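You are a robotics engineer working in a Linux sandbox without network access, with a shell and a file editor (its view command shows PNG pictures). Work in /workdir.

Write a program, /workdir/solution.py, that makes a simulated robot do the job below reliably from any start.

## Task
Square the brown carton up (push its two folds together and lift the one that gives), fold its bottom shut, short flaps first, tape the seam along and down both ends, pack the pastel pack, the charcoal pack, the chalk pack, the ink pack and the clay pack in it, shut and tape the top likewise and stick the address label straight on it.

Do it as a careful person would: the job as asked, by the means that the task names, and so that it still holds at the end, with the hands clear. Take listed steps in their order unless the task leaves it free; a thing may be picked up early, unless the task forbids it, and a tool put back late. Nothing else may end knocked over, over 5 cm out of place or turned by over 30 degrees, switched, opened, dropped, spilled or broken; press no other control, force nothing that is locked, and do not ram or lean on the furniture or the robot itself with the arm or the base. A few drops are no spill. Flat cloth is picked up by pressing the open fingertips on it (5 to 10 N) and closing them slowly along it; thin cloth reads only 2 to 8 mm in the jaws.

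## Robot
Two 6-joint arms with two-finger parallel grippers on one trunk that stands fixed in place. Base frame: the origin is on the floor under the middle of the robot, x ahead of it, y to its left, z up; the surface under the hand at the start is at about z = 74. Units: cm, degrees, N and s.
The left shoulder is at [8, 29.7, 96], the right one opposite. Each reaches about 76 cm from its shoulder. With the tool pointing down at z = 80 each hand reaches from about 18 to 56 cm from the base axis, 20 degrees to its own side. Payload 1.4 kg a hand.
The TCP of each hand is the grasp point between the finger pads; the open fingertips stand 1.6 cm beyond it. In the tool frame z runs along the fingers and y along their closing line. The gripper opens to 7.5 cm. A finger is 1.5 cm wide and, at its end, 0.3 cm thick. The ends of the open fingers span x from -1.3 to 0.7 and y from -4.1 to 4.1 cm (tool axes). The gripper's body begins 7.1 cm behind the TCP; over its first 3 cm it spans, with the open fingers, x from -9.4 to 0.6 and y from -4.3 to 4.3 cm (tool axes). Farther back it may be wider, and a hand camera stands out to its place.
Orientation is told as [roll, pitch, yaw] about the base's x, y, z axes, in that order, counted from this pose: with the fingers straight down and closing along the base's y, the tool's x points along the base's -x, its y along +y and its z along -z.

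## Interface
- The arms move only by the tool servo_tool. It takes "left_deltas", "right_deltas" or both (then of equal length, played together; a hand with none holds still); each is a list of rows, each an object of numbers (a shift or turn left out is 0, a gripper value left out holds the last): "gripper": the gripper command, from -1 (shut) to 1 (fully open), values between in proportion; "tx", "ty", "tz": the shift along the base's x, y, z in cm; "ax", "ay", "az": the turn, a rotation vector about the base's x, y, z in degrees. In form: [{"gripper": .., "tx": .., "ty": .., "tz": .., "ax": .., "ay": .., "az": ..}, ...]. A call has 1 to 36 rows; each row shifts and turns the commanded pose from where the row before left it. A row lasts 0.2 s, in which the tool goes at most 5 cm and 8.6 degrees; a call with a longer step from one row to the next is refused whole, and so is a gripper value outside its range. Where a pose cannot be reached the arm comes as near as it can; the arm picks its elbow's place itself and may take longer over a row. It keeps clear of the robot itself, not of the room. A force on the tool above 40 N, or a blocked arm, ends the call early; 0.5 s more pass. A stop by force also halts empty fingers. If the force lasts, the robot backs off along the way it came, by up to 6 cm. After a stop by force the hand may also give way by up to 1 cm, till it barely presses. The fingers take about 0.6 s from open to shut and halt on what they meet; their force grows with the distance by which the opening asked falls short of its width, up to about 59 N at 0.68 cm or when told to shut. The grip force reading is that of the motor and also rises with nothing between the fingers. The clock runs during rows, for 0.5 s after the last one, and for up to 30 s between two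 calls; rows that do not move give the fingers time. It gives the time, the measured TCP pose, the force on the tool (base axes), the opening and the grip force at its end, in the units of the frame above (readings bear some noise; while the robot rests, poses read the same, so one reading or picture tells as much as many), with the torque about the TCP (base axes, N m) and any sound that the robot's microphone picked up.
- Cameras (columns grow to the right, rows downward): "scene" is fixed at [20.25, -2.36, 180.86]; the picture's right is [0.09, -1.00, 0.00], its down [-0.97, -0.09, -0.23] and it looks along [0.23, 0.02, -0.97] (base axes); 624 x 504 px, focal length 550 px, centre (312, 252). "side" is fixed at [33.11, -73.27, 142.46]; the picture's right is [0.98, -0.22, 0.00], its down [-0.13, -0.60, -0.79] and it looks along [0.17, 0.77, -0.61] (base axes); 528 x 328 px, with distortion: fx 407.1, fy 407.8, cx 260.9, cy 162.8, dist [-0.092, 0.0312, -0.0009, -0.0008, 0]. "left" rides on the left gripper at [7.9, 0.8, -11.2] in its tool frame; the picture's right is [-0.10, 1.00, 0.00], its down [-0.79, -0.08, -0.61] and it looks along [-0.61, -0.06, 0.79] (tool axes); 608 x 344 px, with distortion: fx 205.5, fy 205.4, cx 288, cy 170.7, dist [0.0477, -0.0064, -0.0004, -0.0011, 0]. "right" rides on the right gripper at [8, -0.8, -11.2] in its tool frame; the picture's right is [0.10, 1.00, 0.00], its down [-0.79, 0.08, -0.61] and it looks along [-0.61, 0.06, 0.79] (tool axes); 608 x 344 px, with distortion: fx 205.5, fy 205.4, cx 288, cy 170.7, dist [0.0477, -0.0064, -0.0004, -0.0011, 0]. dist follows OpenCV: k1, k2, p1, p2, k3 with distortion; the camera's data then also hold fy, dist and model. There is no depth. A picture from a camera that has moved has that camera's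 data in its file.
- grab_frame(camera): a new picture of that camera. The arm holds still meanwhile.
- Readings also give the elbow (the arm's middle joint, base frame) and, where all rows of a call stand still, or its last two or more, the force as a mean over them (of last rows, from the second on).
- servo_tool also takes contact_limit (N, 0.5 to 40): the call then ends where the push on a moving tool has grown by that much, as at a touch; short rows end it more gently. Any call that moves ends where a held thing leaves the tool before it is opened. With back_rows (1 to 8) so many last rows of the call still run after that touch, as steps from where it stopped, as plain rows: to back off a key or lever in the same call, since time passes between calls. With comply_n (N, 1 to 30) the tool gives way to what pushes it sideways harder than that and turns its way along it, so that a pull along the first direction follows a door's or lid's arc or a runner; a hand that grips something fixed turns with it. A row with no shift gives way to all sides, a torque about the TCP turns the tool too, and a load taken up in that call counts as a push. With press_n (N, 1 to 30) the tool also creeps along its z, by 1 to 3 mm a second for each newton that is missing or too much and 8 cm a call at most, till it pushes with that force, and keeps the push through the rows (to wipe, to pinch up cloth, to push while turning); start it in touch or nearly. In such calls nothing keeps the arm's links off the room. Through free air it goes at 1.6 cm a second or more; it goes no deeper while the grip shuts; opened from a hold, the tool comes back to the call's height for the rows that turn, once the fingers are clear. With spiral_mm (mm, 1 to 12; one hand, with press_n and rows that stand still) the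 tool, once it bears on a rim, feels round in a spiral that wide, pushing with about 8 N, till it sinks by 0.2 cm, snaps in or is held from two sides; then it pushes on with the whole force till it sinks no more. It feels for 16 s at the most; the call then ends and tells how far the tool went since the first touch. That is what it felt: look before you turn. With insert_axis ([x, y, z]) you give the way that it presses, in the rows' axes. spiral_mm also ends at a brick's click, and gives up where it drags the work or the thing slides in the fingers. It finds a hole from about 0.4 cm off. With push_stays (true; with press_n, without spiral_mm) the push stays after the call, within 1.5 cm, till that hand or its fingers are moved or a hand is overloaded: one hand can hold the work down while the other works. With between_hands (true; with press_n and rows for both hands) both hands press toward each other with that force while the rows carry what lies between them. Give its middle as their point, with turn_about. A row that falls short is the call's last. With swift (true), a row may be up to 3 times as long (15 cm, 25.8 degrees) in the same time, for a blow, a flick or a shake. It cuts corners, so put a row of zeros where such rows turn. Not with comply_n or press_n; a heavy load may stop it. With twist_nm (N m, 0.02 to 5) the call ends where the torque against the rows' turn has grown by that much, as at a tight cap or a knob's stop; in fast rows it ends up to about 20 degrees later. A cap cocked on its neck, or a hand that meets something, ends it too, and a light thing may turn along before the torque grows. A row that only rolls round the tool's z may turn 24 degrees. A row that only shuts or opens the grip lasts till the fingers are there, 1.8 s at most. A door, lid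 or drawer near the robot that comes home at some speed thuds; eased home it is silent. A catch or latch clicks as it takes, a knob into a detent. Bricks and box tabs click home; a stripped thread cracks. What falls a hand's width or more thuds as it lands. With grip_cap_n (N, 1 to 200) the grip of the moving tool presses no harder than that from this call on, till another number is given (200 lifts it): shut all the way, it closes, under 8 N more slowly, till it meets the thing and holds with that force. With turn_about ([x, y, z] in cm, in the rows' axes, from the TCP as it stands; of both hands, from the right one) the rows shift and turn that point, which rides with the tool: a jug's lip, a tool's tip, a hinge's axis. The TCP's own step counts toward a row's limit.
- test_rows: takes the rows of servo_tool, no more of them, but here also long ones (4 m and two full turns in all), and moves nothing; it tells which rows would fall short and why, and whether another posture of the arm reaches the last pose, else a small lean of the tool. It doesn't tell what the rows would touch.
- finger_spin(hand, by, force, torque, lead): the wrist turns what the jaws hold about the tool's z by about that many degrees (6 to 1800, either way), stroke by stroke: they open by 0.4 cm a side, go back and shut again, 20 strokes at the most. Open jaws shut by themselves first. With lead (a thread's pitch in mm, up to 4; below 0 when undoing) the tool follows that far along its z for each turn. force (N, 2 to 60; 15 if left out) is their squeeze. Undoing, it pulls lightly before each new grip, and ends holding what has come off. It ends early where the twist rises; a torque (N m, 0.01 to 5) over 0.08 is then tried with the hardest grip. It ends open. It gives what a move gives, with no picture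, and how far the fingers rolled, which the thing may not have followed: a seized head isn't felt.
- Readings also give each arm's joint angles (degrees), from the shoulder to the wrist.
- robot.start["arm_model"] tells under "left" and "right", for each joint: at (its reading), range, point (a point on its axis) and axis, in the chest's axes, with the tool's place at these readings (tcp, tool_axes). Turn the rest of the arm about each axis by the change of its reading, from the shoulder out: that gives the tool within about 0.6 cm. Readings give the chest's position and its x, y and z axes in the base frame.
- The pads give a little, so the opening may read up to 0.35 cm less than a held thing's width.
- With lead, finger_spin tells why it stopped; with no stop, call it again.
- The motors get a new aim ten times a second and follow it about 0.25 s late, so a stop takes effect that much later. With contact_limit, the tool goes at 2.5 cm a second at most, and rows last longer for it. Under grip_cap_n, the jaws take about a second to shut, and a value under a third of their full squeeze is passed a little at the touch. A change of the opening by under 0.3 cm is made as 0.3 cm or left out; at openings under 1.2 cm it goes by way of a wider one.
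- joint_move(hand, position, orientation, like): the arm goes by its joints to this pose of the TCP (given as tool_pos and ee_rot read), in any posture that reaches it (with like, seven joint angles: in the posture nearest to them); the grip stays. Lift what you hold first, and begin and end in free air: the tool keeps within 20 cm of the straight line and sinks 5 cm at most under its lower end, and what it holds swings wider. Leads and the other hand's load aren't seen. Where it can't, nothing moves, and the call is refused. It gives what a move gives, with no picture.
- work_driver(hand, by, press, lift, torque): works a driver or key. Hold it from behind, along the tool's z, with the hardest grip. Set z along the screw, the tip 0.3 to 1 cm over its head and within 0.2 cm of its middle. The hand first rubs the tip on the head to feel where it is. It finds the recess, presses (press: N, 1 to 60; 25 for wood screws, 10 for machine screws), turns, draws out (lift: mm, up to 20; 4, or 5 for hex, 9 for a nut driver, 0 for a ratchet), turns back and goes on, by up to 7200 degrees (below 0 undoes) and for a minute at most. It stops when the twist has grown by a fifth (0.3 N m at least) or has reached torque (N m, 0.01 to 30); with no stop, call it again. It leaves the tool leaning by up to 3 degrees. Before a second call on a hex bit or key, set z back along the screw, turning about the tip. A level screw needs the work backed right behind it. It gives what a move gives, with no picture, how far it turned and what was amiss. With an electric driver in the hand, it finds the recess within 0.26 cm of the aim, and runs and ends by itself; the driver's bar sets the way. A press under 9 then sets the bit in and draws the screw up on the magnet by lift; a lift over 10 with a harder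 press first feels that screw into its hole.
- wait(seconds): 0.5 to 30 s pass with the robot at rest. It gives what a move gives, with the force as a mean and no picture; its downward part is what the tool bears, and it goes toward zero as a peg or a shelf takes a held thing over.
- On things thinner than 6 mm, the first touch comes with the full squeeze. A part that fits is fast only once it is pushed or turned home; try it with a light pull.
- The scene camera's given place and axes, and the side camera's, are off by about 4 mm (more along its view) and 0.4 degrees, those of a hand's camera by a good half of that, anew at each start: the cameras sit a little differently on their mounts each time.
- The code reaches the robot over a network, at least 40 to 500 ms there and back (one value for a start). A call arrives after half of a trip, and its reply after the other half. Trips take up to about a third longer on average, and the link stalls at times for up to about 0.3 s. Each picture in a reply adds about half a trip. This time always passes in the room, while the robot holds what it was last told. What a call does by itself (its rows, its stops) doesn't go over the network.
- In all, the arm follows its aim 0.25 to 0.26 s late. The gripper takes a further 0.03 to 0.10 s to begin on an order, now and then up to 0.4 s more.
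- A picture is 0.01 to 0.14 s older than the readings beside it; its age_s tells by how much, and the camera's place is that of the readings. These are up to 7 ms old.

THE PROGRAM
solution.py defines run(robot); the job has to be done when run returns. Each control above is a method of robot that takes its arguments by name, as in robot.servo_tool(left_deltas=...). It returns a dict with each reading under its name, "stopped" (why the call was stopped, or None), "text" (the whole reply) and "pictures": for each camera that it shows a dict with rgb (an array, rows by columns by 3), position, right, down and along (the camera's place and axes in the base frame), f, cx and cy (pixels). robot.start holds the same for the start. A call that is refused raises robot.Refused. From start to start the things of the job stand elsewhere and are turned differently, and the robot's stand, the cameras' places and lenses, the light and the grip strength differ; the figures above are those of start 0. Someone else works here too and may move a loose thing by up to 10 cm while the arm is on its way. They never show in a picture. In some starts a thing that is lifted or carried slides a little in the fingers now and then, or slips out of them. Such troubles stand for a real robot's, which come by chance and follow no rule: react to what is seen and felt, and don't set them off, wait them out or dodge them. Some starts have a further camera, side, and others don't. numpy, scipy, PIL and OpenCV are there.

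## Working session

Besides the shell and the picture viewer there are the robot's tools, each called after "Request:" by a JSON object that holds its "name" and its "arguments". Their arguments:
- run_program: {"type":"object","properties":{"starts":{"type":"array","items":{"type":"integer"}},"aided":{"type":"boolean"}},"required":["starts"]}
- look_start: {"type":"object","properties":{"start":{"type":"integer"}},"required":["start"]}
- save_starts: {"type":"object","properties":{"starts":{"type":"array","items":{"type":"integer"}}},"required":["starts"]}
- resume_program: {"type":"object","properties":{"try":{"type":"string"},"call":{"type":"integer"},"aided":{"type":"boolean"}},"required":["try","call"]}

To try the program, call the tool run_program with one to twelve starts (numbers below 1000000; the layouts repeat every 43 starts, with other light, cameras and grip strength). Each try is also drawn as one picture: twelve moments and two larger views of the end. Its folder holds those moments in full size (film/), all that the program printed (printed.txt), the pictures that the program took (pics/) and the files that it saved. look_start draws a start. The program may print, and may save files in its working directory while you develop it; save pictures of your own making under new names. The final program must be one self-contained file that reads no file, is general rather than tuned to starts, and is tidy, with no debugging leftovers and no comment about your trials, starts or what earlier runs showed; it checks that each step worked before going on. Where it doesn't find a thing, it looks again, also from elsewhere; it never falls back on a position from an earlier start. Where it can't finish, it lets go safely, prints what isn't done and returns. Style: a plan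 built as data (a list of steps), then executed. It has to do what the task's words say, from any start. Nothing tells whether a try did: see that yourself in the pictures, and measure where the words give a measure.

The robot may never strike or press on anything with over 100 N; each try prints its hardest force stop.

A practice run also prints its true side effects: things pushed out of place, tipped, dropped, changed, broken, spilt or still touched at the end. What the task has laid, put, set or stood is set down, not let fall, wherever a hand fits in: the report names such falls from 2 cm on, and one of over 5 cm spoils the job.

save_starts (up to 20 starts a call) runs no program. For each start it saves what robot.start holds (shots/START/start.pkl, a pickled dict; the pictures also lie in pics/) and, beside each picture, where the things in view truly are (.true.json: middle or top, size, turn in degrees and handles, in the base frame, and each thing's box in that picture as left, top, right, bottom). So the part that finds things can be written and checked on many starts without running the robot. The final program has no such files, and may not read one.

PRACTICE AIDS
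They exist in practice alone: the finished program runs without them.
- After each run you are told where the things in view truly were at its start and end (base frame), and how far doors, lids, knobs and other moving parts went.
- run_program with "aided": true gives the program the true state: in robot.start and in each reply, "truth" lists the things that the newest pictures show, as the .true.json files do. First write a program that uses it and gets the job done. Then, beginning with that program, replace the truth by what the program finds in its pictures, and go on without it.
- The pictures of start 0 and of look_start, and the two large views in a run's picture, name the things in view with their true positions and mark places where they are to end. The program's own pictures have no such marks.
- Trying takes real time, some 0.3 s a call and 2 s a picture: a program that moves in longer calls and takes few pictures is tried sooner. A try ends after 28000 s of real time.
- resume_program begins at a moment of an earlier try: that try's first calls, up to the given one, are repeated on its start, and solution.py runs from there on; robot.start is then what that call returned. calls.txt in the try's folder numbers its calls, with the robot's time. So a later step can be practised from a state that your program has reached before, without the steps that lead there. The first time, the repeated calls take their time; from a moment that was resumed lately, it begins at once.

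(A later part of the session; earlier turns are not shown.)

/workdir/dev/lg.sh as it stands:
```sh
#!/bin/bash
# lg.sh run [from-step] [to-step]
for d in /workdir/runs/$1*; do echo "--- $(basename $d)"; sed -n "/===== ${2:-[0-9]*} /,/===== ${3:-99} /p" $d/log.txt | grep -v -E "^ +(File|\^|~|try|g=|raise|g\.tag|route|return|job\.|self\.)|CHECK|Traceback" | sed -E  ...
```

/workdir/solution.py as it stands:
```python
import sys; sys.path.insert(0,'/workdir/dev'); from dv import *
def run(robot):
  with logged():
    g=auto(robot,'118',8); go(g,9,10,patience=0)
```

```bash
cd /workdir; cat parts/p6*
```

```text
# ---------------------------------------------------------------- the flaps

FACE = vec(0.4, 0, 1.6)


def other(hand):
    return "right" if hand == "left" else "left"


def short_grip(job, depth):
    """The left hand's pose on the upright short flap at its end."""
    along, across = axes(job.places["carton"])
    rotation = frame(sin(28) * across - cos(28) * Z, -across)
    point = at_height(job.places["carton"], job.crease + 3) + HALF_LONG * along + 0.5 * across
    return backed(placing(TIP, point, rotation), (4.5 - depth) / cos(28))


def long_grip(job, depth):
    """The right hand's pose on the upright near long flap."""
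    along, across = axes(job.places["carton"])
    lean = 44 - 1.3 * depth
    point = at_height(job.places["carton"], job.crease + 7.85 - depth) + (0.6 * depth - 9.7) * along - HALF_SHORT * across
    return placing(TIP, point, frame(sin(lean) * along - cos(lean) * Z, -along))


def hold_flap(job, hand, grip):
    """Holds the carton still by an upright flap."""
    if hand in job.anchors:
        return
    if not job.anchors:
        job.find("carton")
    for _ in range(3):
        job.travel(hand, grip(job, -2), width=5, hold=1)
        if job.anchors or not job.moved("carton"):
            break
    job.line(hand, shifted(grip(job, 4.5), job.aim[hand][0] - job.pose(hand)[0]), speed=2, hold=1)
    job.settle(hand, grip(job, 4.5)[0], 0.3, 1)
    job.grip(hand, 0, grip_cap_n=200)
    dbg(job, "hold", hand, job.width(hand), "truth")
    if not 0.1 < job.width(hand) < 1:
        raise Failed("the fingers missed the flap")
    job.anchors.add(hand)


def leave_flap(job, hand, grip):
    if hand in job.anchors:
        job.grip(hand, 5)
        job.line(hand, grip(job, -2))
        job.anchors.remove(hand)


def along_crease(job, hand):
    """Tool axes with the fingers leant in from a hand's end of the carton, parallel to its long walls."""
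    end = SIDE[hand] * axes(job.places["carton"])[0]
    return turn(end, -5 * (hand == "left")) @ frame(-sin(53) * end - cos(53) * Z, end)


class Bender:
    """Pushes a flap over with shut fingertips. It feels where they are, and adapts its push so that they do not slide."""

    # How far to bend, the first force, the angle by which the flap may run ahead, the fingertips' last distance from the
    # crease, and how far the wall gives way unfelt for each newton.
    WAYS = {"left": (153, 6, 6, 5.8, 0), "right": (153, 6, 6, 5.8, 0), "far": (87, 8.3, 3, 4.7, 0.06), "near": (87, 8.3, 3, 5.2, 0.06)}

    def __init__(self, job, name):
        self.job, self.name, self.short, self.hand = job, name, name in SIDE, {"far": "left", "near": "right"}.get(name, name)
        self.until, self.force, self.lead, self.last_radius, self.give = self.WAYS[name]
        self.along, self.across = axes(job.places["carton"])
        self.end = SIDE[self.hand] * self.along
        self.out, self.edge = (self.end, self.across) if self.short else (SIDE[self.hand] * self.across, self.end)
        self.hinge = at_height(job.places["carton"], job.crease)
        self.hinge += HALF_LONG * self.out if self.short else HALF_SHORT * self.out + 0.8 * self.end + 0.35 * Z
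        self.angle, self.farther, self.aside, self.drift = job.flaps[name], 0, 0, 0 * Z

    def flap(self, angle):
        return cos(angle) * Z - sin(angle) * self.out

    def crease(self, angle, force):
        return self.hinge + self.drift - self.give * force * cos(angle) * self.out

    def radius(self, angle):
        return np.interp(angle, (25, 70), (5.8 if self.short else 5.6, self.last_radius))

    def contact(self, angle):
        """The tool's axes, and the spot of it that touches."""
        if not self.short:
            return along_crease(self.job, self.hand), FACE
        lean, spin = np.interp(angle, (0, 60, 80, 100, 130, 160), (28, 34, 38, 40, 28, 12)), np.interp(angle, (15, 60), (0, 90))
        rotation = turn(self.along, -10) @ frame(-sin(lean) * self.end - cos(lean) * Z, sin(spin) * self.end - cos(spin) * self.across)
        return rotation, vec(0.4 * sin(spin), 0, 1.6)

    def aim(self, angle, force=0, off=0, held_as=None):
        rotation, spot = self.contact(angle if held_as is None else held_as)
        point = self.crease(angle, force) + self.aside * self.edge
        point += (self.radius(angle) + self.farther) * self.flap(angle) - (0.3 + off) * self.flap(angle + 90)
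        return bearing(self.hand, spot, point, rotation, force * self.flap(angle + 90))

    def feel(self, goal, force):
        """The flap's angle, and how far the fingertips are from the crease and from their place along it."""
        arm = self.job.spot(self.hand, self.contact(goal)[1]) + 0.3 * self.flap(goal + 90) - self.crease(goal, force)
        return goal + wrap(np.degrees(np.arctan2(-arm @ self.out, arm[2])) - goal), np.hypot(arm @ self.out, arm[2]), arm @ self.edge

    def bend(self, backing, drift):
        """Bends the flap step by step, and tells whether it got there.

        The other hand takes the push: backing gives its aim for a level force, and drift how far the carton has given way.
        """
        job, hand, force, before = self.job, self.hand, self.force, self.aim(self.angle, off=2.7)
        job.travel(hand, before, width=0, hold=1)
        job.settle(hand, before[0], 0.3, 1)
        lag = (job.aim[hand][0] - before[0]) * self.short
        self.farther, self.aside = lag @ self.flap(self.angle), lag @ self.edge
        steps = [(self.angle, 0), (self.angle + 15, 0.6 * force), (self.angle + 23, force)]
        for _ in range(24):
            job.follow({hand: [self.aim(*step) for step in steps], other(hand): [backing(push * cos(angle)) for angle, push in steps]},
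                       speed=1.2, spin=5)
            self.drift, goal = drift(), steps[-1][0]
            self.angle, reach, off = self.feel(goal, force)
            dbg(job, self.name, round(goal), round(self.angle), reach, off, force, self.farther, self.drift @ self.out, *["truth"] * (not self.short))
            if not 2.8 < reach < 7.7 or not self.short and self.angle > goal + 20 and reach > 6.3:
                job.flaps[self.name] = max(job.flaps[self.name], 0.62 * goal)
                break
            job.flaps[self.name] = max(job.flaps[self.name], 0.62 * self.angle - 3)
            if self.angle > self.until:
                return True
            force = np.clip(force + 0.12 * (goal + self.lead - self.angle), 3, 13)
            self.farther = np.clip(self.farther * (1 if self.short else 0.6) + 0.45 * (self.radius(self.angle) - reach), -1.2, 1.4 if self.short else 0.6)
            self.aside = np.clip(self.aside - 0.5 * off, -1.5, 1.5) * self.short
            steps = [(min(self.angle + 10, self.until + 7), force)]
        return False

    def finish(self, bent):
        """Holds the bent flap till its crease has set, and lets it spring back."""
        job = self.job
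        if not bent:
            here = job.pose(self.hand)
            job.line(self.hand, here, shifted(here, 4 * Z), shifted(here, self.out + 9 * Z), speed=2)
            raise Failed(f"the fingers slid off the {self.name} flap")
        job.wait(3 if self.short else 5)
        dbg(job, "bent", vec(*self.feel(self.angle, 0)), "truth")
        self.farther = self.aside = 0
        steps = [(at, off) for at, off in ((130, 0), (100, 0), (75, 1), (55, 2.5)) if at < self.angle] + [(30, 5)]
        job.line(self.hand, *[self.aim(at, off=off, held_as=self.angle) for at, off in steps], speed=2)
        job.note("carton", job.places["carton"])


def fold_short(job, name):
    """Bends a short flap far in, so that it springs back to level. The other hand holds an upright flap."""
    anchor = other(name)
    hold_flap(job, anchor, long_grip if anchor == "right" else short_grip)
    leave_flap(job, name, short_grip if name == "left" else long_grip)
    bender, rest, origin = Bender(job, name), job.aim[anchor], job.pose(anchor)[0]
    bent = bender.bend(lambda push: pushing(anchor, rest, 0 * Z, 0.6 * push * bender.out), lambda: (job.pose(anchor)[0] - origin) * (1, 1, 0))
    job.line(anchor, rest)
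    bender.finish(bent)


def behind_wall(job, hand, force=0, off=0, up=0):
    """The aim with which shut fingers back a long wall at its crease: the left hand's the far one, the right hand's the near one."""
    along, across = axes(job.places["carton"])
    rotation, s, thick = (along_crease(job, hand), -0.5, 1.2) if hand == "left" else (leaning(heading(across) + 30, 36, -69), 1.5, 0.3)
    point = at_height(job.places["carton"], job.crease - 2 + up) + s * along + (HALF_SHORT + thick + off) * SIDE[hand] * across
    return bearing(hand, FACE, point, rotation, -force * (SIDE[hand] * across + 0.25 * Z))


def fold_long(job, name):
    """Folds a long flap while the other hand backs the opposite wall."""
    hand = "right" if name == "far" else "left"
    leave_flap(job, "right", long_grip)
    job.find("carton")
    for _ in range(3):
        job.travel(hand, behind_wall(job, hand, 0, 2.5, 3), width=0, hold=1)
        if not job.moved("carton"):
            break
    job.line(hand, behind_wall(job, hand, 0, 2), hold=1, speed=1.5)
    job.settle(hand, behind_wall(job, hand, 0, 2)[0], 0.3, 1)
    job.line(hand, behind_wall(job, hand), speed=0.7)
    bender, wall = Bender(job, name), behind_wall(job, hand)[0]
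    bent = bender.bend(lambda push: behind_wall(job, hand, 0.8 * push), lambda: (job.pose(hand)[0] - wall) @ bender.out * bender.out)
    job.line(hand, behind_wall(job, hand), behind_wall(job, hand, 0, 3), behind_wall(job, hand, 0, 3, 5))
    bender.finish(bent)


# ---------------------------------------------------------------- moving the carton between two fingertips

PIVOT_Z = 82.6


class Clamp:
    """Holds the carton with shut fingertips on the middles of its end walls, or of its sides.

    Fingers that lean by 42 degrees or less get a hold on the card; flatter ones reach farther, but slide.
    """

    def __init__(self, job, z, lean, roll, force, swing=10, sideways=False):
        self.job, self.z, self.lean, self.roll, self.force, self.swing, self.sideways = job, z, lean, roll, force, swing, sideways

    def axis(self, place, limit=(0, 180)):
        return axes((0, 0, np.clip(place[2] - 90 * self.sideways, *limit)))[0]

    def pose(self, hand, place, off=0, up=0):
        side, half = SIDE[hand], HALF_SHORT if self.sideways else HALF_LONG
        facing = self.axis(place, vec(69, 111) + 11 * side)
        rotation = turn(facing, -self.swing) @ leaning(heading(-side * facing), self.lean, -self.roll * side)
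        return placing(TIP, at_height(place, self.z + up) + (half + 0.5 + off) * side * self.axis(place), rotation)

    def reaches(self, *places):
        rooms = [self.job.room(hand, [self.pose(hand, place, off) for place in places for off in (0, 2.5)], 0, ("carton", *PACKS)) for hand in SIDE]
        return all(joints > 0 and gap > -0.5 for joints, gap in rooms)

    def carry(self, places, up=0, share=1, speed=1, spin=4, hold=1):
        self.job.follow({hand: [pushing(hand, self.pose(hand, place, 0, up), TIP, 0.45 * Z * (up > 1) - share * self.force * side * self.axis(place))
                                for place in places] for hand, side in SIDE.items()}, speed, spin, hold=hold)

    def take(self):
        job = self.job
        for _ in range(3):
            for hand in SIDE:
                job.travel(hand, self.pose(hand, job.places["carton"], 2.5), width=0, hold=1)
            if not job.moved("carton"):
                break
        place = job.places["carton"][:3]
        for hand in SIDE:
            job.settle(hand, self.pose(hand, place, 2.5)[0], 0.25, 1)
        for share in (0, 1):
            self.carry([place], share=share, hold=share)
        return place

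    def leave(self, place):
        self.job.follow({hand: [self.pose(hand, place, off, up) for off, up in ((0, 0), (2.5, 0), (3, 3))] for hand in SIDE}, speed=1.5)
        self.job.note("carton", place)


def choose_clamp(job, place, goal):
    """A hold that brings the carton to a goal, or else as far towards it as can be, and that place."""
    z, lean, force = job.crease - 2.5, np.interp(job.work[0], (41, 43.5), (50, 56)), 5.5 if job.crease == BOTTOM_UP else 8
    for share in (1, 0.6, 0.3):
        to = place + share * (goal - place)
        for swing in (10, 25, 40, -10):
            for fits, clamp in ((max(place[2], to[2]) < 120, Clamp(job, z, 42, 70, force, swing)),
                                (min(place[2], to[2]) > 120, Clamp(job, z, 42, 70, force, swing, True)), (True, Clamp(job, z, lean, 10, force, swing))):
                if fits and clamp.reaches(place, to):
                    return clamp, to
    raise Failed("the carton is out of reach")


def astray(place, goal):
    """How far a place is from a goal, in shares of what does no harm."""
    return max(norm((place - goal)[:2]) / 2.5, abs(place[2] - goal[2]) / 5)


def steer(job, yaw, slack=1):
    """Slides and turns the carton to the work place, unless it is near enough. The fingers lead it by as much as it trails."""
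    goal = vec(*job.work, yaw)
    for passes in range(5):
        place = job.find("carton")[:3]
        if astray(place, goal) < slack + 0.2 * passes:
            return
        clamp, to = choose_clamp(job, place, goal)
        aim, ahead = clamp.take(), to
        for _ in range(4):
            clamp.carry(np.linspace(aim, ahead, int(astray(aim, ahead) / 3) + 2)[1:], speed=1.2, hold=2)
            job.note("carton", ahead)
            job.seek(job.view(), "carton")
            before, place, aim = place, job.places["carton"][:3], ahead
            ahead = to + np.clip(aim + 0.8 * (to - place) - to, (-2.5, -2.5, -16), (2.5, 2.5, 16))
            dbg(job, "steer", clamp.lean, clamp.sideways, clamp.swing, to, aim, place)
            if not 0.5 < astray(place, to) < astray(before, to) - 0.1 or clamp.lean > 45 or not clamp.reaches(ahead):
                break
        clamp.leave((aim + place) / 2)
    raise Failed("the carton would not follow the fingers")


def turn_over(job):
    """Lifts the carton by its ends, below its middle, so that its shut end swings down."""
    steer(job, 90, 1.8)
    x, clamp = max(min(job.work[0], 40), job.front + 9), Clamp(job, PIVOT_Z, 42, 70, 7, 20)
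    goal = vec(x - 1, max(job.work[1], 1.5 * (x - 40)), 90)
    clamp.carry(np.linspace(clamp.take(), goal, 4)[1:], hold=0)
    for clamp.swing, hold in ((20, 1), (-20, 3), (0, 1)):
        clamp.carry([goal], 7.4, spin=5, hold=hold)
    dbg(job, "hung", "truth")
    clamp.carry([goal], -0.3, speed=0.8)
    job.crease, job.flaps = UPRIGHT, dict.fromkeys(FLAPS, 0)
    clamp.leave(goal)
    job.find("carton")
```

Request:
{"name": "resume_program", "arguments": {"try": "118_start1", "call": 163, "aided": true}}

```text
start 1: the program ran to its end; ended at 426 s after 46 calls; force stops 0; side effects: none; picture: runs/121_start1/film.png
truly, at the start (base frame, cm): brown carton middle [36.3, 5.3, 74.2], turned -88.0 degrees; pastel pack middle [41.8, 23.8, 75.2], turned -161.0 degrees; brown carton inside top [31.8, 5.2, 81.8], turned -88.0 degrees; charcoal pack middle [30.2, 28.5, 75.1], turned -49.0 degrees; chalk pack middle [58.7, 2.9, 75.4], turned -140.0 degrees; ink pack middle [55.4, 37.0, 76.0], turned 120.0 degrees; clay pack middle [51.9, 22.9, 75.2], turned -14.0 degrees; address label middle [65.6, -23.7, 81.5], turned -78.0 degrees; brown carton back bottom flap middle [27.8, -9.9, 75.1], turned to 0.0 degrees (shut 90.0, open 0.0); brown carton front bottom flap middle [27.4, 5.0, 74.2], turned to 0.0 degrees (shut 90.0, open 0.0); brown carton back wall middle [36.7, -9.7, 75.1], turned to 178.0 degrees (shut 90.0, open 0.0); brown carton left bottom flap middle [27.7, 8.6, 74.8], turned to 0.0 degrees (shut 90.0, open 0.0); brown carton left wall middle [36.2, 8.8, 74.8], turned to 2.0 degrees (shut 90.0, open 0.0); brown carton left top flap middle [44.7, 9.1, 74.8], turned to 0.0 degrees (shut 90.0, open 0.0); brown carton back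 top flap middle [45.6, -9.4, 75.1], turned to 0.0 degrees (shut 90.0, open 0.0); brown carton front top flap middle [45.2, 5.6, 74.2], turned to 0.0 degrees (shut 90.0, open 0.0)
truly, at the end (base frame, cm): brown carton middle [47.6, 2.2, 86.6], turned 117.0 degrees; pastel pack middle [41.8, 23.8, 75.2], turned -161.0 degrees; brown carton inside top [40.8, -1.2, 91.1], turned 117.0 degrees; charcoal pack middle [30.2, 28.5, 75.1], turned -49.0 degrees; chalk pack middle [57.7, 11.5, 75.4], turned -139.0 degrees; ink pack middle [55.4, 37.0, 76.0], turned 120.0 degrees; clay pack middle [51.9, 22.9, 75.2], turned -14.0 degrees; address label middle [65.6, -23.7, 81.5], turned -78.0 degrees; brown carton front bottom flap middle [44.9, 0.9, 94.0], turned to 53.0 degrees (shut 90.0, open 0.0); brown carton back bottom flap middle [36.4, -2.8, 94.0], turned to 53.0 degrees (shut 90.0, open 0.0); brown carton back wall middle [33.6, -4.1, 86.6], turned to 92.6 degrees (shut 90.0, open 0.0); brown carton left bottom flap middle [44.1, -7.5, 91.1], turned to 93.4 degrees (shut 90.0, open 0.0); brown carton right bottom flap middle [37.1, 5.6, 90.9], turned to 96.3 degrees (shut 90.0, open 0.0); brown carton front top flap middle [47.6, 2.2, 77.8], turned to -0.0 degrees (shut 90.0, open 0.0); brown carton right wall middle [35.5, 9.0, 86.6], turned to 87.4 degrees (shut 90.0, open 0.0); brown carton left wall middle [45.7, -10.9, 86.6], turned to 87.4 degrees (shut 90.0, open 0.0)
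truly, parts that move: brown carton back bottom flap turns from 90 (shut) to 0 (open) degrees: 0 at the start, -1.5 to 90.5 on the way, 53 at the end; brown carton front bottom flap turns from 90 (shut) to 0 (open) degrees: 0 at the start, -15.3 to 90.5 on the way, 53 at the end; brown carton back wall turns from 90 (shut) to 0 (open) degrees: 178 at the start, 45 to 178 on the way, 92.6 at the end; brown carton left bottom flap turns from 90 (shut) to 0 (open) degrees: 0 at the start, 0 to 162.8 on the way, 93.4 at the end; brown carton left wall turns from 90 (shut) to 0 (open) degrees: 2 at the start, 2 to 135 on the way, 87.4 at the end; brown carton left top flap turns from 90 (shut) to 0 (open) degrees: 0 at the start, 0 to 0.2 on the way, 0.2 at the end; brown carton back top flap turns from 90 (shut) to 0 (open) degrees: 0 at the start, -0.4 to 4.8 on the way, 2.5 at the end; brown carton front top flap turns from 90 (shut) to 0 (open) degrees: 0 at the start, -1.1 to 2.3 on the way, -0 at the end
```

```bash
cd /workdir; ls runs | tail -5; W=170 dev/lg.sh 121_start1 9 10
```

```text
118_start30
118_start7
119_start22
120_start22
121_start1
--- 121_start1
===== 9 fold the bottom's far long flap
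[166 t349] seek carton [40.3 -0.5 108.7 92.4] err [-0.6 0.4 0.7] lb93 rb96
[168 t354] seek carton [40.3 -0.5 109. 92. ] err [-0.6 0.4 1. ] lb93 rb96
[175 t368] far 23 24 5.3 -0.0 8.3 0.0 -0.3 | c [40.8 -1. 86.9] yaw 112 fb22 lb93 rb96
[177 t370] far 34 45 5.0 0.3 8.6 0.1 -0.3 | c [40.6 -0.8 86.8] yaw 112 fb48 lb93 rb96
[179 t372] far 55 71 5.0 0.6 7.6 0.2 -0.3 | c [40.6 -0.6 86.6] yaw 112 bt4 fb80 lb93 rb96
[181 t374] far 81 92 6.3 0.9 6.0 -0.0 -0.2 | c [40.8 -0.6 86.6] yaw 112 bt3 lb93 rb96
[184 t383] bent [92.1 6. 0.7] | c [40.8 -0.6 86.6] yaw 112 lb93 rb96
===== 10 fold the bottom's near long flap
```

```bash
cd /workdir; cat parts/p7* parts/p8*
```

```text
# ---------------------------------------------------------------- the tape gun; a grasp is the hand's pose in the gun's axes

PLAIN = (vec(1.5, 0, -0.8), DOWN)
REVERSED = (vec(5, 0, -0.8), turn(Y, -25) @ np.diag([1.0, -1.0, -1.0]))
GUN_BALLS = np.array([(*ROLL, 5.5), (23.3, -3, 1.3, 1.8), (23.3, -3, -1.3, 1.8), (19.5, 0, 0, 2.7)] + [(x, 0, 0, 1.5) for x in (-5, -2, 1, 4)])


def gun_grip(place, grasp, up=0):
    return compose((at_height(place, GUN_Z + up), turn(Z, place[2])), grasp)


def in_hand(grasp, points):
    return (points - grasp[0]) @ grasp[1]


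def carrying(pose, grasp, weight=4.5, force=0 * Z):
    """The aim that makes up for the gun's weight and pushes its roller with a force."""
    loads = ((GUN_WEIGHT_AT, weight * Z), (ROLLER, force))
    q = sum(inverse("right", *pushing("right", pose, in_hand(grasp, spot), load))[0] for spot, load in loads) - inverse("right", *pose)[0]
    return forward("right", np.clip(q, JOINT_LOW + 1, JOINT_HIGH - 1))[:2]


def take_gun(job, grasp):
    job.find("gun")
    for _ in range(3):
        known = job.places["gun"]
        job.travel("right", gun_grip(known, grasp, 6), width=6, hold=2)
        if not job.seek(job.view("right"), "gun"):
            job.seek(job.view(), "gun")
        if norm((job.places["gun"] - known)[:2]) < 2.5:
            break
    over, pose = (gun_grip(job.places["gun"], grasp, up) for up in (4, 0))
    if margin("right", over, pose) < 0:
        over, pose = (gun_grip((*job.places["gun"][:2], known[2]), grasp, up) for up in (4, 0))
    job.line("right", over, hold=1)
    job.settle("right", over[0], 0.3, 1)
    job.shift("right", -4 * Z, speed=1.5, hold=1)
    job.settle("right", pose[0], 0.25)
    job.grip("right", 0, grip_cap_n=200)
    dbg(job, "gun taken", job.width("right"), "truth")
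    if not 1.7 < job.width("right") < 2.7:
        raise Failed("the fingers missed the gun's handle")
    job.forget("gun")
    job.grasp = grasp
    job.hold("right", "gun", np.c_[in_hand(grasp, GUN_BALLS[:, :3]), GUN_BALLS[:, 3]])
    job.line("right", *[carrying(shifted(pose, up * Z), grasp) for up in (2.5, 7)], speed=1.5)
    dbg(job, "lifted", "gun")


def put_gun(job, place):
    job.travel("right", carrying(gun_grip(place, job.grasp, 7), job.grasp))
    job.line("right", carrying(gun_grip(place, job.grasp, 2.5), job.grasp), speed=1.5)
    job.line("right", gun_grip(place, job.grasp, 0.2), speed=0.6, hold=1)
    job.grip("right", 6)
    job.hold("right", None)
    job.note("gun", place)
    job.line("right", gun_grip(place, job.grasp, 7))


def choose_gun_place(job):
    """A place beside the work where the gun lies turned so far that the hand can take it either way round."""
    def cost(place):
        centres = on(place, GUN_BALLS[:, :3], GUN_Z)
        gap = min((block_distance(job.solids[name], centres) - GUN_BALLS[:, 3]).min() for name in ("cloth", "feeder"))
        gap = min(gap, (norm(centres[:, :2] - job.work) - GUN_BALLS[:, 3]).min() - 16, centres[0, 0] - job.front - 4, place[0] - job.front,
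                  *[(block_distance(solid, centres) - GUN_BALLS[:, 3]).min() - 2.5 for solid in in_the_way])
        return 0.1 * norm((place - job.places["gun home"]) * (1, 1, 0.3)) + 3 * max(0, 3 - gap)

    def strain(place):
        rooms = [job.room("right", [gun_grip(place, grasp, up) for up in (0, 8)], 6, ("table", "gun")) for grasp in (PLAIN, REVERSED)]
        return sum(0.5 * max(0, 14 - joints) + 3 * max(0, 1.5 - gap) for joints, gap in rooms)

    flat = choose_flat_place(job, "gun")
    in_the_way = (job.solids["carton"], standing(flat, (37.5, 25, 1.2)), standing(flat, (41, 14, 6)), block(lying_spot(job) - 6 * Y, (12.5, 12, 16)))
    return cheapest([vec(x, y, yaw) for x in range(20, 54, 2) for y in range(-52, -24, 2) for yaw in range(25, 95, 7)], cost, strain)


def turn_gun(job):
    """Lays the gun so that the hand can take it the way that taping needs."""
    job.places["gun rest"] = choose_gun_place(job)
    take_gun(job, PLAIN)
    put_gun(job, job.places["gun rest"])


def return_gun(job):
    home = job.places["gun home"]
    take_gun(job, PLAIN)
    put_gun(job, home)
    job.park("right")
    error = job.find("gun") - home
    if norm(error[:2]) > 3 or abs(wrap(error[2])) > 15:
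        raise Failed("the gun is not back at its place")


def seam_pose(job, up, s=7.8):
    along = axes(job.places["carton"])[0]
    return placing(FACE, at_height(job.places["carton"], job.crease + LID + up) + s * along, frame(-sin(40) * along - cos(40) * Z, along))


def hold_seam(job):
    """Presses both long flaps flat with the open fingers of the left hand."""
    for _ in range(3):
        job.travel("left", seam_pose(job, 8), width=OPEN, hold=1)
        if not job.moved("carton"):
            break
    job.line("left", seam_pose(job, 4.5), hold=1)
    job.settle("left", seam_pose(job, 4.5)[0])
    correction = 0 * Z
    for up, force, width in ((3, 5, OPEN), (2, 9, OPEN), (1, 13, OPEN), (0.3, 17, OPEN), (0, 17, 6.2), (0, 17, 5)):
        job.line("left", pushing("left", shifted(seam_pose(job, up), correction), FACE, -force * Z), width=width, speed=1)
        error = job.pose("left")[0] - seam_pose(job, up)[0]
        correction -= 0.6 * error * (1, 1, 0)
        dbg(job, "seam", error @ np.array([*axes(job.places["carton"]), Z]).T, "truth")
        if norm(error[:2]) > 2.5 or error[2] < -2:
            raise Failed("the fingers slid off the long flaps")
    brown, count = job.view().share([footprint(job.places["carton"], (6, 9), job.crease + LID)], "brown")
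    dbg(job, "lid", 100 * brown, count)
    if error[2] > 1.5 or min(job.flaps.values()) < 90 and count > 100 and brown < 0.94:
        raise Failed("a long flap stayed open")


class Roller:
    """Guides the gun's roller in the plane of the seam: s along it from the carton's middle, up from the lid.

    The gun swivels between the fingers, so the scene camera tells how far it sways out of that plane.
    """

    def __init__(self, job):
        self.job, self.aside, self.sways = job, 0, []
        self.origin = at_height(job.places["carton"], job.crease + LID)
        self.along, self.across = axes(job.places["carton"])

    def aim(self, s, up, tilt, ahead=0, lift=0):
        point = self.origin + s * self.along + up * Z + self.aside * self.across
        gun = placing(ROLLER, point, frame(-self.across, -cos(tilt) * self.along - sin(tilt) * Z))
        return carrying(compose(gun, REVERSED), REVERSED, 2.5, ahead * self.along + lift * Z)

    def go(self, *steps, speed=0.8):
        """Goes through steps of (s, up, the gun's tilt, force ahead, force up), and tells where the roller is."""
        self.job.line("right", *[self.aim(*step) for step in steps], speed=speed, spin=4)
        at = self.job.spot("right", in_hand(REVERSED, ROLLER)) - self.origin
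        sway = find_sway(View(self.job.picture("scene")), compose(self.job.pose("right"), undo(REVERSED)))
        self.sways += [] if sway is None else [sway]
        dbg(self.job, "roller", vec(*steps[-1]), vec(at @ self.along, at[2], at @ self.across - (sway or 0)), self.aside, sway, "roller")
        self.aside = np.clip(np.median(self.sways[-3:] or 0) + 0.6 * (self.aside - at @ self.across), -4, 4)
        return at @ self.along, at[2]


def tape_up_first_end(job, roller):
    job.travel("right", roller.aim(-17.5, -2.5, 70), hold=2)
    low = -9.2 - roller.go((-17, -2.5, 70))[1]
    job.sounds = ""
    for tries_left in (2, 1, 0):
        roller.go((-16.5, -2.5, 70), (-16, low, 70))
        wall, up = roller.go((-12.6, low, 70, 3), (-12.6, low, 70, 7))
        for height in np.arange(up + 2, 5, 1.2):
            s, up = roller.go((wall, height, 70, 6 if up < -2.5 else 3.5, 3))
            if s > wall + 1 or tries_left and up > -2 and "rip" not in job.sounds:
                break
        if s > wall + 1:
            break
    roller.go((wall + 2.2, 1.2, 68, 0, -1), (wall + 2.2, 1.2, 68, 0, -5))
    for s in np.linspace(wall + 2.2, -4.5, 4)[1:]:
        if roller.go((s, 1.2, 66, 0.5, -5))[0] < s - 3:
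            raise Failed("the roller did not get over the first edge")


def anchor_pose(job, up, aside=2.5):
    return placing(TIP, on(job.places["carton"], (-3, -aside, 0.4 + up), job.crease + LID), leaning(268, 62, -60))


def tape_down_second_end(job, roller):
    job.line("left", seam_pose(job, 0.3), seam_pose(job, 3, 10), seam_pose(job, 4, 15), speed=1.5)
    job.shift("left", vec(3, 14, 0))
    for s in (-1, 2.5, 6):
        roller.go((s, 1.2, 60 - 2 * s, 0.5, -5))
    job.travel("left", anchor_pose(job, 3), width=0, hold=1)
    job.settle("left", anchor_pose(job, 3)[0], 0.3, 1)
    job.line("left", anchor_pose(job, 0), pushing("left", anchor_pose(job, 0), TIP, -18 * Z), speed=0.9)
    edge, level = roller.go((7, 1.2, 38, 0, -5))
    for goal in np.arange(7.8, 17, 0.8):
        s, up = roller.go((goal, 1.2, 38, 0, -5))
        if up < level - 1:
            break
        edge = s
    for up in (-0.7, 0, 0.7):
        if roller.go((edge + 1.6, level + up, 38))[1] > level - 2.8:
            break
    for up, force in ((-2.1, 4), (-2.1, 9), (-3.5, 10), (-5.2, 10), (-6.8, 10)):
        if roller.go((edge + 0.9, level + up, 38, -force))[1] > level - 0.8:
            raise Failed("the roller slipped back over the edge")
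    roller.go((edge + 0.9, -5.5, 55, -7))
    roller.go((edge + 2.5, -5, 57))
    dbg(job, "cut", "truth")
    job.line("left", anchor_pose(job, 0), anchor_pose(job, 3, 6), speed=2)
    dbg(job, "anchor off", "truth")
    job.travel("left", ASIDE)
    dbg(job, "aside", "truth")
    roller.go((edge + 3, 4, 50), (edge - 3, 8, 45), speed=2)
    dbg(job, "gun off", "truth")


def tape(job):
    take_gun(job, REVERSED)
    job.find("carton")
    hold_seam(job)
    flaps, job.flaps = job.flaps, dict.fromkeys(FLAPS, 90)
    job.note("carton", job.places["carton"])
    job.moved("carton")
    roller = Roller(job)
    try:
        tape_up_first_end(job, roller)
    except Failed:
        job.flaps = flaps
        raise
    tape_down_second_end(job, roller)
    put_gun(job, job.places["gun rest"])
    job.find("carton")


def contrast(view, centre, along, across):
    """How much more orange or glossy a spot is than the card on both sides of it; nothing is known of a hidden spot."""
    tones = []
    for aside in (0, -5, 5):
        seen = view.outline([centre + aside * across + np.array([(0.6 * a * along + b * across) for a in (-1, 1) for b in (-1, 1)])]) > 0
        seen &= view.colours != HIDDEN
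        tones.append(np.log(np.median(view.rgb[seen], 0) + 4) if seen.sum() > 5 else np.full(3, np.nan))
    red, green, blue = tones[0] - (tones[1] + tones[2]) / 2
    return np.maximum(red - blue, (red + green + blue) / 3)


def check_tape(job):
    """Looks along the seam, and with the hands' cameras down both ends."""
    place, clamp = job.find("carton"), Clamp(job, job.crease + 2, 56, 0, 0)
    (along, across), top, found = axes(place), at_height(place, job.crease + LID), {}
    for hand, side in SIDE.items():
        job.travel(hand, clamp.pose(hand, place, 4), width=0, hold=1)
        view = job.view(hand)
        found[f"{hand} end"] = [contrast(view, top + side * HALF_LONG * along - down * Z, Z, across) for down in (1.5, 2.6, 3.7)]
        dbg(job, hand, vec(*[100 * contrast(view, top + side * HALF_LONG * along - down * Z, Z, across) for down in range(1, 10)]).round())
    view = job.view()
    found["seam"] = [contrast(view, top + s * along, along, across) for s in range(-9, 10, 2)]
    dbg(job, "tape", 100 * vec(*found["seam"]))
    for name, contrasts in found.items():
        if np.any(np.array(contrasts) < 0.17):
            raise Failed(f"the tape does not cover the {name}", back=3)


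# ---------------------------------------------------------------- the packs

PAD = vec(-0.3, 0, 0.9)
# Two stacks in the middle, clear of the short flaps' swing: how far across, the height of what is beneath, and the turn.
BERTHS = {"pastel": (3.7, 74.8, 0), "charcoal": (-3.7, 74.8, 0), "chalk": (-3.7, 77, 0), "ink": (3.7, 77.2, 0), "clay": (-3, 79.8, 90)}


def pack_pose(top, yaw, pitch=0, roll=0):
    return placing(PAD, top - Z, turn(Z, yaw) @ turn(X, roll) @ turn(Y, -pitch) @ DOWN)


def pack_opening(name):
    return min(PACKS[name][1][1] + 2.6, OPEN)


def pack_grasp(job, name, place):
    """The most upright (yaw, pitch, roll) with which the left hand can take a pack, if there is one."""
    top = at_height(place, TABLE + PACKS[name][1][2])
    grasps = [(place[2] + flip, pitch, roll) for pitch in (0, 5, -5, 10, -10, 15, -15) for roll in (0, 5, -5, 10, -10) for flip in (0, 180)]
    for grasp in sorted(grasps, key=lambda g: abs(g[1]) + 2 * abs(g[2])):
        pose = pack_pose(top, *grasp)
        joints, gap = job.room("left", [pose, backed(pose, 5)], pack_opening(name), (name, "table"))
        if joints > 4 and gap > 0.4:
            return grasp
    return None


def drag_ways(job, name, near):
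    """Shifts that bring a pack out of the way, and into easy reach if it has to come near; the best first."""
    place, size, ways = job.places[name], PACKS[name][1], []
    for x in np.arange(job.front + 7, 70, 2):
        for y in range(12, 44, 2):
            way, reach = vec(x - place[0], y - place[1], 0), norm(vec(x, y) - arm_base("left")[:2])
            if 24 < reach < (51 if near else 64) and norm(way) > 2 and norm(footprint(place + way, size)[:, :2] - job.work).min() > 16:
                swept = [footprint(place + f * way, size) for f in np.linspace(0.2, 1, 7)]
                on_way, at_end = job.gap(np.vstack(swept), name), job.gap(swept[-1], name)
                if at_end > 0.5:
                    ways.append((norm(way) + 0.7 * max(0, reach - 47) + 8 * max(0, 3 - at_end) + 12 * max(0, 1 - on_way), *way))
    return [vec(*way[1:]) for way in sorted(ways)[:80]]


def plan_drag(job, name, near):
    """The pose with the shut fingertips on a pack's top, and the way to draw it.

    Best are steep fingers, which do not slide, on the rear of the top, where they do not tip it.
    """
    place, size = job.places[name], PACKS[name][1]
    outward, ways = heading(at_height(place, 0) - arm_base("left")), drag_ways(job, name, near)
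    for leans, rear, gap in (((10, 20, 30, 39), 1, 1.5), ((30, 36, 41), 0.4, 1), ((20, 30, 36, 41), 0, 0.3), ((60, 66), 1, 0.3)):
        rotations = np.array([leaning(outward + aside, lean, roll) for lean in leans for aside in (0, 25, -25, 60) for roll in (0, 60, -60, 105, -105)])
        for way in ways:
            rim = ((size[:2] / 2 - 0.9) / (abs(unit(way) @ turn(Z, place[2])[:, :2]) + 1e-6)).min()
            heel = at_height(place, TABLE + size[2]) - rear * rim * unit(way)
            points = heel + np.array([2.5 * Z, *np.linspace(0 * Z, way, 6)])[:, None] - rotations @ TIP
            q, margins = inverse("left", points, np.broadcast_to(rotations, (*points.shape, 3)))
            free = (margins.min(0) > 1.5) & (job.clearance("left", q, 0, (name, "table", *PACKS) if gap < 1 else (name, "table"), other=False).min(0) > gap)
            if free.any() and (not near or pack_grasp(job, name, place + way)):
                return placing(TIP, heel, rotations[free.argmax()]), way
    raise Failed(f"the {name} pack cannot be drawn near")


def drag(job, name, near=True):
    place, (start, way) = job.places[name], plan_drag(job, name, near)
    job.travel("left", shifted(start, 2.5 * Z), width=0, hold=1)
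    if job.seek_near(name) > 1.5:
        return
    start = shifted(start, (job.places[name] - place) * (1, 1, 0))
    job.line("left", shifted(job.aim["left"], start[0] + 1.5 * Z - job.pose("left")[0]), speed=1, hold=1)
    job.settle("left", start[0] + 1.5 * Z, 0.25, 1)
    lag = (job.aim["left"][0] - job.pose("left")[0]) * (1, 1, 0)
    job.line("left", shifted(start, lag), pushing("left", shifted(start, lag), TIP, -5 * Z), speed=0.6, hold=1)
    dbg(job, "drag", name, place, way, np.degrees(np.arccos(-start[1][2, 2])), turn_between(DOWN, start[1]))
    level = job.spot("left", TIP)[2]
    for share in np.linspace(0, 1, int(norm(way) / 4) + 2)[1:]:
        job.line("left", pushing("left", shifted(start, share * way), TIP, 2.5 * unit(way) - 5 * Z), speed=1.2)
        if abs(job.spot("left", TIP)[2] - level) > 0.8:
            break
    job.line("left", job.pose("left"), shifted(job.pose("left"), 4 * Z), speed=1.5, hold=1)
    dbg(job, "dragged", name, job.spot("left", TIP), "slide")
    job.note(name, place + way)
    job.seek_near(name)


def clear_work_place(job):
    """Draws aside the packs that lie where the carton is to stand, or behind that."""
    for name in PACKS:
        for _ in range(3):
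            if job.places[name][1] < job.work[1] + 9.5 or norm(footprint(job.places[name], PACKS[name][1])[:, :2] - job.work).min() < 12.5:
                drag(job, name, near=False)


def seize(job, name):
    """Takes a pack from the table, having looked at it from close by."""
    size, pose = PACKS[name][1], None
    for _ in range(8):
        grasp = pack_grasp(job, name, job.places[name])
        if grasp is None:
            pose = drag(job, name)
            continue
        looked, pose = pose, pack_pose(at_height(job.places[name], TABLE + size[2]), *grasp)
        if looked and norm(looked[0] - pose[0]) < 1.5 and norm(turn_between(looked[1], pose[1])) < 20:
            break
        job.travel("left", backed(pose, 4.5), width=pack_opening(name), hold=2)
        job.seek_near(name)
    else:
        raise Failed(f"the {name} pack cannot be reached")
    over = backed(pose, 2.8)
    job.line("left", shifted(over, job.aim["left"][0] - job.pose("left")[0]), speed=1.5, hold=1)
    job.settle("left", over[0], 0.2)
    job.shift("left", pose[0] - over[0], speed=0.6, hold=1)
    job.settle("left", pose[0], 0.35, 1)
    job.grip("left", 0, grip_cap_n=12)
    if abs(job.width("left") - size[1]) > 0.5:
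        raise Failed(f"the fingers missed the {name} pack")
    place = find_pack(job.view("left"), name, around(job.places[name], 6))
    point, rotation = job.pose("left")
    offset = 0 if place is None else (at_height(place, point[2]) - point - rotation @ PAD) @ unit(rotation[:, 0] * (1, 1, 0))
    dbg(job, "seized", name, grasp, job.width("left"), offset, "pack")
    job.forget(name)
    job.hold("left", name, np.array([(x * size[0], 0, size[2] / 2, 2.8) for x in (-0.25, 0.25)]))
    job.pack_taken_at = pose
    job.line("left", backed(job.aim["left"], 5), speed=2)
    return np.clip(offset, -1, 1)


def put_pack_back(job):
    name, pose = job.held["left"], job.pack_taken_at
    job.travel("left", backed(pose, 6), hold=1)
    job.line("left", backed(pose, 2), backed(pose, -0.1), speed=0.7, hold=1)
    job.grip("left", pack_opening(name))
    job.hold("left", None)
    job.note(name, job.places[name])
    job.line("left", backed(pose, 6))


def reachable(pose):
    """The pose, tipped away from the left shoulder as far as the arm needs to reach it."""
    axis = np.cross(pose[0] - arm_base("left"), Z)
    tipped = [placing(PAD, pose[0] + pose[1] @ PAD, turn(axis, angle) @ pose[1]) for angle in range(0, 40, 2)]
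    return next((option for option in tipped if margin("left", option) > 3), tipped[-1])


def stow(job, name, offset):
    """Lowers the pack in the hand to its berth. The hand's body goes in first, then its camera."""
    size, (aside, floor, twist) = PACKS[name][1], BERTHS[name]
    top, roll = floor + size[2], 0 if twist else 10 * np.sign(aside)

    def pose(s, b, z, rolled=0):
        place = job.places["carton"]
        along, across = axes(place)
        return reachable(pack_pose(at_height(place, z) + s * along + b * across, place[2] + twist - 180, 0, rolled))

    entry, s = ((0, aside), 0) if twist else ((1.5, 0.3 * aside), np.clip(-offset, -0.8, 0.4))
    for _ in range(3):
        job.travel("left", pose(*entry, 94.5 + size[2]), hold=1)
        if not job.moved("carton"):
            break
    job.line("left", pose(*entry, 91), pose(*entry, 86.5), speed=2, hold=1)
    job.settle("left", pose(*entry, 86.5)[0], 0.3, 1)
    lag = (job.aim["left"][0] - job.pose("left")[0]) * (1, 1, 0)
    way = [] if twist else [pose(*entry, 84.2), pose(-0.8, entry[1], 83.6), pose(s, aside, max(82, top + 1.3), roll)]
    way.append(pose(s, aside, top + 1.2, roll))
    job.line("left", *[shifted(step, lag) for step in way], speed=1.2, spin=5, hold=1)
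    job.settle("left", way[-1][0], 0.3, 1)
    job.shift("left", -1.5 * Z, speed=0.7, hold=1)
    high = job.pose("left")[0][2] - way[-1][0][2] + 1.2
    dbg(job, "stowed", name, high, job.force("left"), "pack")
    if high < 1.8:
        job.grip("left", size[1] + 0.9)
        job.hold("left", None)
    out = backed((job.pose("left")[0], way[-1][1]), 3.2)
    job.line("left", out, *([] if twist else [pose(-0.3, entry[1], max(84, top + 3.5))]), pose(*entry, 87), pose(*entry, 97), speed=2)
    if high >= 1.8:
        raise Failed("the hand did not get down into the carton")


def pack(job, name):
    job.find(name)
    job.find("carton")
    stow(job, name, seize(job, name))
    job.travel("left", ASIDE)
    carton = job.find("carton")
    place = find_pack(job.view(), name, around(carton, 9), BERTHS[name][1])
    dbg(job, "berth", name, None if place is None else (at_height(place, 0) - at_height(carton, 0)) @ np.array(axes(carton)).T, "pack")
    job.places[name] = place
```

```bash
cd /workdir; cat parts/p9*; cat dev/lg.sh dev/ed.py dev/build.py
```

```text
# ---------------------------------------------------------------- the label

LABEL_YAW, LABEL_ASIDE = 80, -2.8


def label_pose(edge, yaw, depth, pitch, skew):
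    """The pose that holds a label so deep from the middle of its near edge, with the hand skewed in the label's plane."""
    ahead = turn(Z, yaw) @ X
    rotation = frame(cos(pitch) * ahead - sin(pitch) * Z, -Z) @ turn(Z, 90) @ turn(Y, skew)
    return placing(0.8 * Z, edge + (depth - 0.8) * ahead, rotation)


def take_label(job):
    """Draws the label off its feeder by the end that stands over. Tells the hand's skew."""
    place = job.find("label")
    edge, ahead = on(place, (-LABEL[0] / 2, 0, 0), LABEL_Z), turn(Z, place[2]) @ X
    lid = on(job.places["carton"], (-LABEL[0] / 2, 0, 2), UPRIGHT)

    def mark(skew):
        poses = [label_pose(edge, place[2], depth, 28, skew) for depth in (-2, 1.7)]
        joints, gap = job.room("right", poses, 4.5, ("feeder",))
        return min(joints, margin("right", label_pose(lid, LABEL_YAW, 1.7, 30, skew)), 12) + 3 * min(gap, 2) - 0.1 * abs(skew)

    skew = max(range(-35, 36, 5), key=mark)
    before, at = (label_pose(edge, place[2], depth, 28, skew) for depth in (-2, 1.7))
    job.travel("right", before, width=4.5, hold=1)
    job.settle("right", before[0])
    job.shift("right", at[0] - before[0], speed=1, hold=1)
    job.settle("right", at[0])
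    job.grip("right", 0, grip_cap_n=200)
    job.line("right", shifted(at, 9 * (Z - ahead)), speed=1, hold=1)
    job.hold("right", "label", np.array([(x, 0, z, 1.5) for x in (-2.5, 2.5) for z in (3, 7, 10)]))
    dbg(job, "label taken", skew, mark(skew), job.width("right"), "label")
    return skew


def stick_label(job):
    skew = take_label(job)
    place, top = job.find("carton"), UPRIGHT + LID
    along, across = axes(place)
    centre = at_height(place, top) + LABEL_ASIDE * across

    def held(s, up):
        return label_pose(centre + s * along + (up + 0.3) * Z, place[2], 1.7, 30, skew)

    def finger(s, up, b=0):
        return placing(TIP, centre + s * along + b * across + up * Z, leaning(-60, 40))

    def press(s, b=0):
        job.line("left", finger(s, 1.5, b), speed=1.5)
        job.line("left", finger(s, 0, b), pushing("left", finger(s, 0, b), TIP, -8 * Z), speed=1, hold=3)

    job.travel("right", held(-3.5, 10), hold=1)
    job.settle("right", held(-3.5, 10)[0])
    job.line("right", held(-3.5, 6.5), held(-5.2, 3.5), held(-5.7, 1.2), speed=1, hold=1)
    job.settle("right", held(-5.7, 1.2)[0], 0.3, 1)
    job.hold("right", None)
    dbg(job, "label down", "label")
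    job.travel("left", finger(4, 4), width=0, hold=1)
    press(4)
    job.line("right", held(-5.7, 1.8), width=1.6, hold=3)
    job.line("right", held(-8.5, 2.2), speed=0.6)
    job.line("right", held(-12.5, 3), held(-16, 6), speed=1.5)
    job.line("left", finger(4, 2))
    for s, b in ((1.3, 0), (-1.3, 0), (-4, 0)):
        press(s, b)
        job.line("left", finger(s, 2, b))
    job.line("left", finger(-4, 8))
    job.park(*SIDE)
    dbg(job, "label stuck", find_label(job.view(), top, place), "label")


# ---------------------------------------------------------------- the plan

PLAN = [
    ("look round", survey),
    *[(f"learn where the {hand} hand is", calibrate, hand) for hand in SIDE],
    ("clear the work place", clear_work_place),
    ("lay the gun ready", turn_gun),
    ("square the carton up", square),
    ("stand it bottom up", stand_up),
    *[(f"fold the bottom's {name} short flap", fold_short, name) for name in ("right", "left")],
    *[(f"fold the bottom's {name} long flap", fold_long, name) for name in ("far", "near")],
    ("turn the bottom to the gun", steer, TAPING_YAW),
    ("tape the bottom", tape),
    ("turn the carton back", steer, 90),
    ("check the bottom's tape", check_tape),
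    ("turn it over", turn_over),
    *[(f"pack the {name} pack", pack, name) for name in PACKS],
    *[(f"fold the top's {name} short flap", fold_short, name) for name in ("right", "left")],
    *[(f"fold the top's {name} long flap", fold_long, name) for name in ("far", "near")],
    ("turn the top to the gun", steer, TAPING_YAW),
    ("tape the top", tape),
    ("turn the top to the label", steer, LABEL_YAW),
    ("check the top's tape", check_tape),
    ("stick the label on", stick_label),
    ("put the gun back", return_gun),
]


def let_go(job):
    """Eases every push, puts down what the hands carry, and draws them back."""
    job.follow({hand: [job.pose(hand)] for hand in SIDE}, speed=1.5, may_stop=True)
    job.anchors.clear()
    for hand in SIDE:
        if job.width(hand) < 1 and job.held[hand] != "label":
            job.hold(hand, None)
        if job.width(hand) > 0.1 and not job.held[hand]:
            job.grip(hand, min(job.width(hand) + 2, OPEN))
        if norm(job.aim[hand][0] - PARKED[hand][0]) > 3:
            job.line(hand, backed(job.aim[hand], 3), shifted(backed(job.aim[hand], 4), 5 * Z), speed=2, may_stop=True)
    if job.held["right"] == "gun":
        put_gun(job, job.places["gun rest"])
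    if job.held["left"]:
        put_pack_back(job)
    job.park(*SIDE)


def attempt(job, words, step, *arguments):
    """Runs a step. Where it goes wrong, it tells the trouble."""
    try:
        step(job, *arguments)
    except Exception as trouble:
        dbg(job, "trouble")
        print(f"Could not {words}: {trouble}")
        return trouble
    return None


def execute(job, number=0):
    """Goes through the plan, with three tries for each step. Tells what is not done."""
    tries, undone = [0] * len(PLAN), []
    while number < len(PLAN):
        dbg(job, "step", number)
        trouble = attempt(job, *PLAN[number])
        if trouble is None:
            dbg(job, "done", number)
            number += 1
            continue
        for _ in range(2):
            if attempt(job, "let go", let_go) is None:
                break
        tries[number] += 1
        back = getattr(trouble, "back", 0)
        if tries[number] < 3:
            number -= back
        else:
            last = number + 1 if back or number == len(PLAN) - 1 else len(PLAN) - ("gun rest" in job.places)
            undone += [words for words, *_ in PLAN[number:last]]
            number = last
    return undone


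def run(robot):
    undone = execute(Job(robot))
    print("Not done: " + "; ".join(undone) if undone else "The carton is packed, taped and labelled.")
#!/bin/bash
# lg.sh run [from-step] [to-step]
for d in /workdir/runs/$1*; do echo "--- $(basename $d)"; sed -n "/===== ${2:-[0-9]*} /,/===== ${3:-99} /p" $d/log.txt | grep -v -E "^ +(File|\^|~|try|g=|raise|g\.tag|route|return|job\.|self\.)|CHECK|Traceback" | sed -E 's/ (bb|fb|lb|rb)90//g; s/ shear (8[6-9]|9[0-4])//; s/ +/ /g; s/\[ /[/g' | cut -c1-${W:-150}; done
def sub(f,a,b,c=1):
    import glob
    p=glob.glob('/workdir/parts/%s*.py'%f[:2])[0]; s=open(p).read(); assert s.count(a)>=1,(f,a); open(p,'w').write(s.replace(a,b) if c==0 else s.replace(a,b,c))
import glob,re,sys,ast
src=''.join(open(f).read() for f in sorted(glob.glob('/workdir/parts/p*.py')))
src=''.join(l for l in src.splitlines(True) if not l.lstrip().startswith('dbg('))
assert 'dbg' not in src; ast.parse(src)
out=sys.argv[1] if len(sys.argv)>1 else '/workdir/solution.py'
open(out,'w').write(src); print(out,len(src.splitlines()),'lines')
```

```bash
cd /workdir; W=170 dev/lg.sh 121_start1 10 99
```

```text
--- 121_start1
===== 10 fold the bottom's near long flap
[186 t386] seek carton [40.2 -0.3 111.5 91.1] err [-0.6 0.3 -0.5] fb53 lb93 rb96
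[188 t390] seek carton [40.2 -0.3 111.6 91.1] err [-0.6 0.4 -0.4] fb53 lb93 rb96
[195 t404] near 23 17 5.5 0.2 8.3 0.0 -0.2 | c [40.7 -0.8 86.6] yaw 116 bb24 fb53 lb93 rb96
[197 t406] near 27 27 5.4 0.2 9.3 0.1 -0.2 | c [40.7 -0.8 86.6] yaw 117 bb34 fb53 lb93 rb96
[199 t408] near 37 40 5.2 0.2 9.7 0.1 -0.1 | c [40.7 -0.9 86.6] yaw 117 bb46 fb53 lb93 rb96
[201 t410] near 50 56 5.1 0.2 9.7 0.2 -0.1 | c [40.7 -0.9 86.6] yaw 117 bb61 fb53 lb93 rb96
[203 t412] near 66 77 6.1 0.5 9.4 0.2 0.0 | c [40.5 -1. 86.6] yaw 117 bb79 fb53 lb93 rb96
[205 t414] near 87 91 5.1 0.5 8.5 -0.3 -0.1 | c [40.5 -1. 86.6] yaw 117 fb53 lb93 rb96
[208 t422] bent [90.5 5.1 0.3] | c [40.5 -1. 86.6] yaw 117 fb53 lb93 rb96
```

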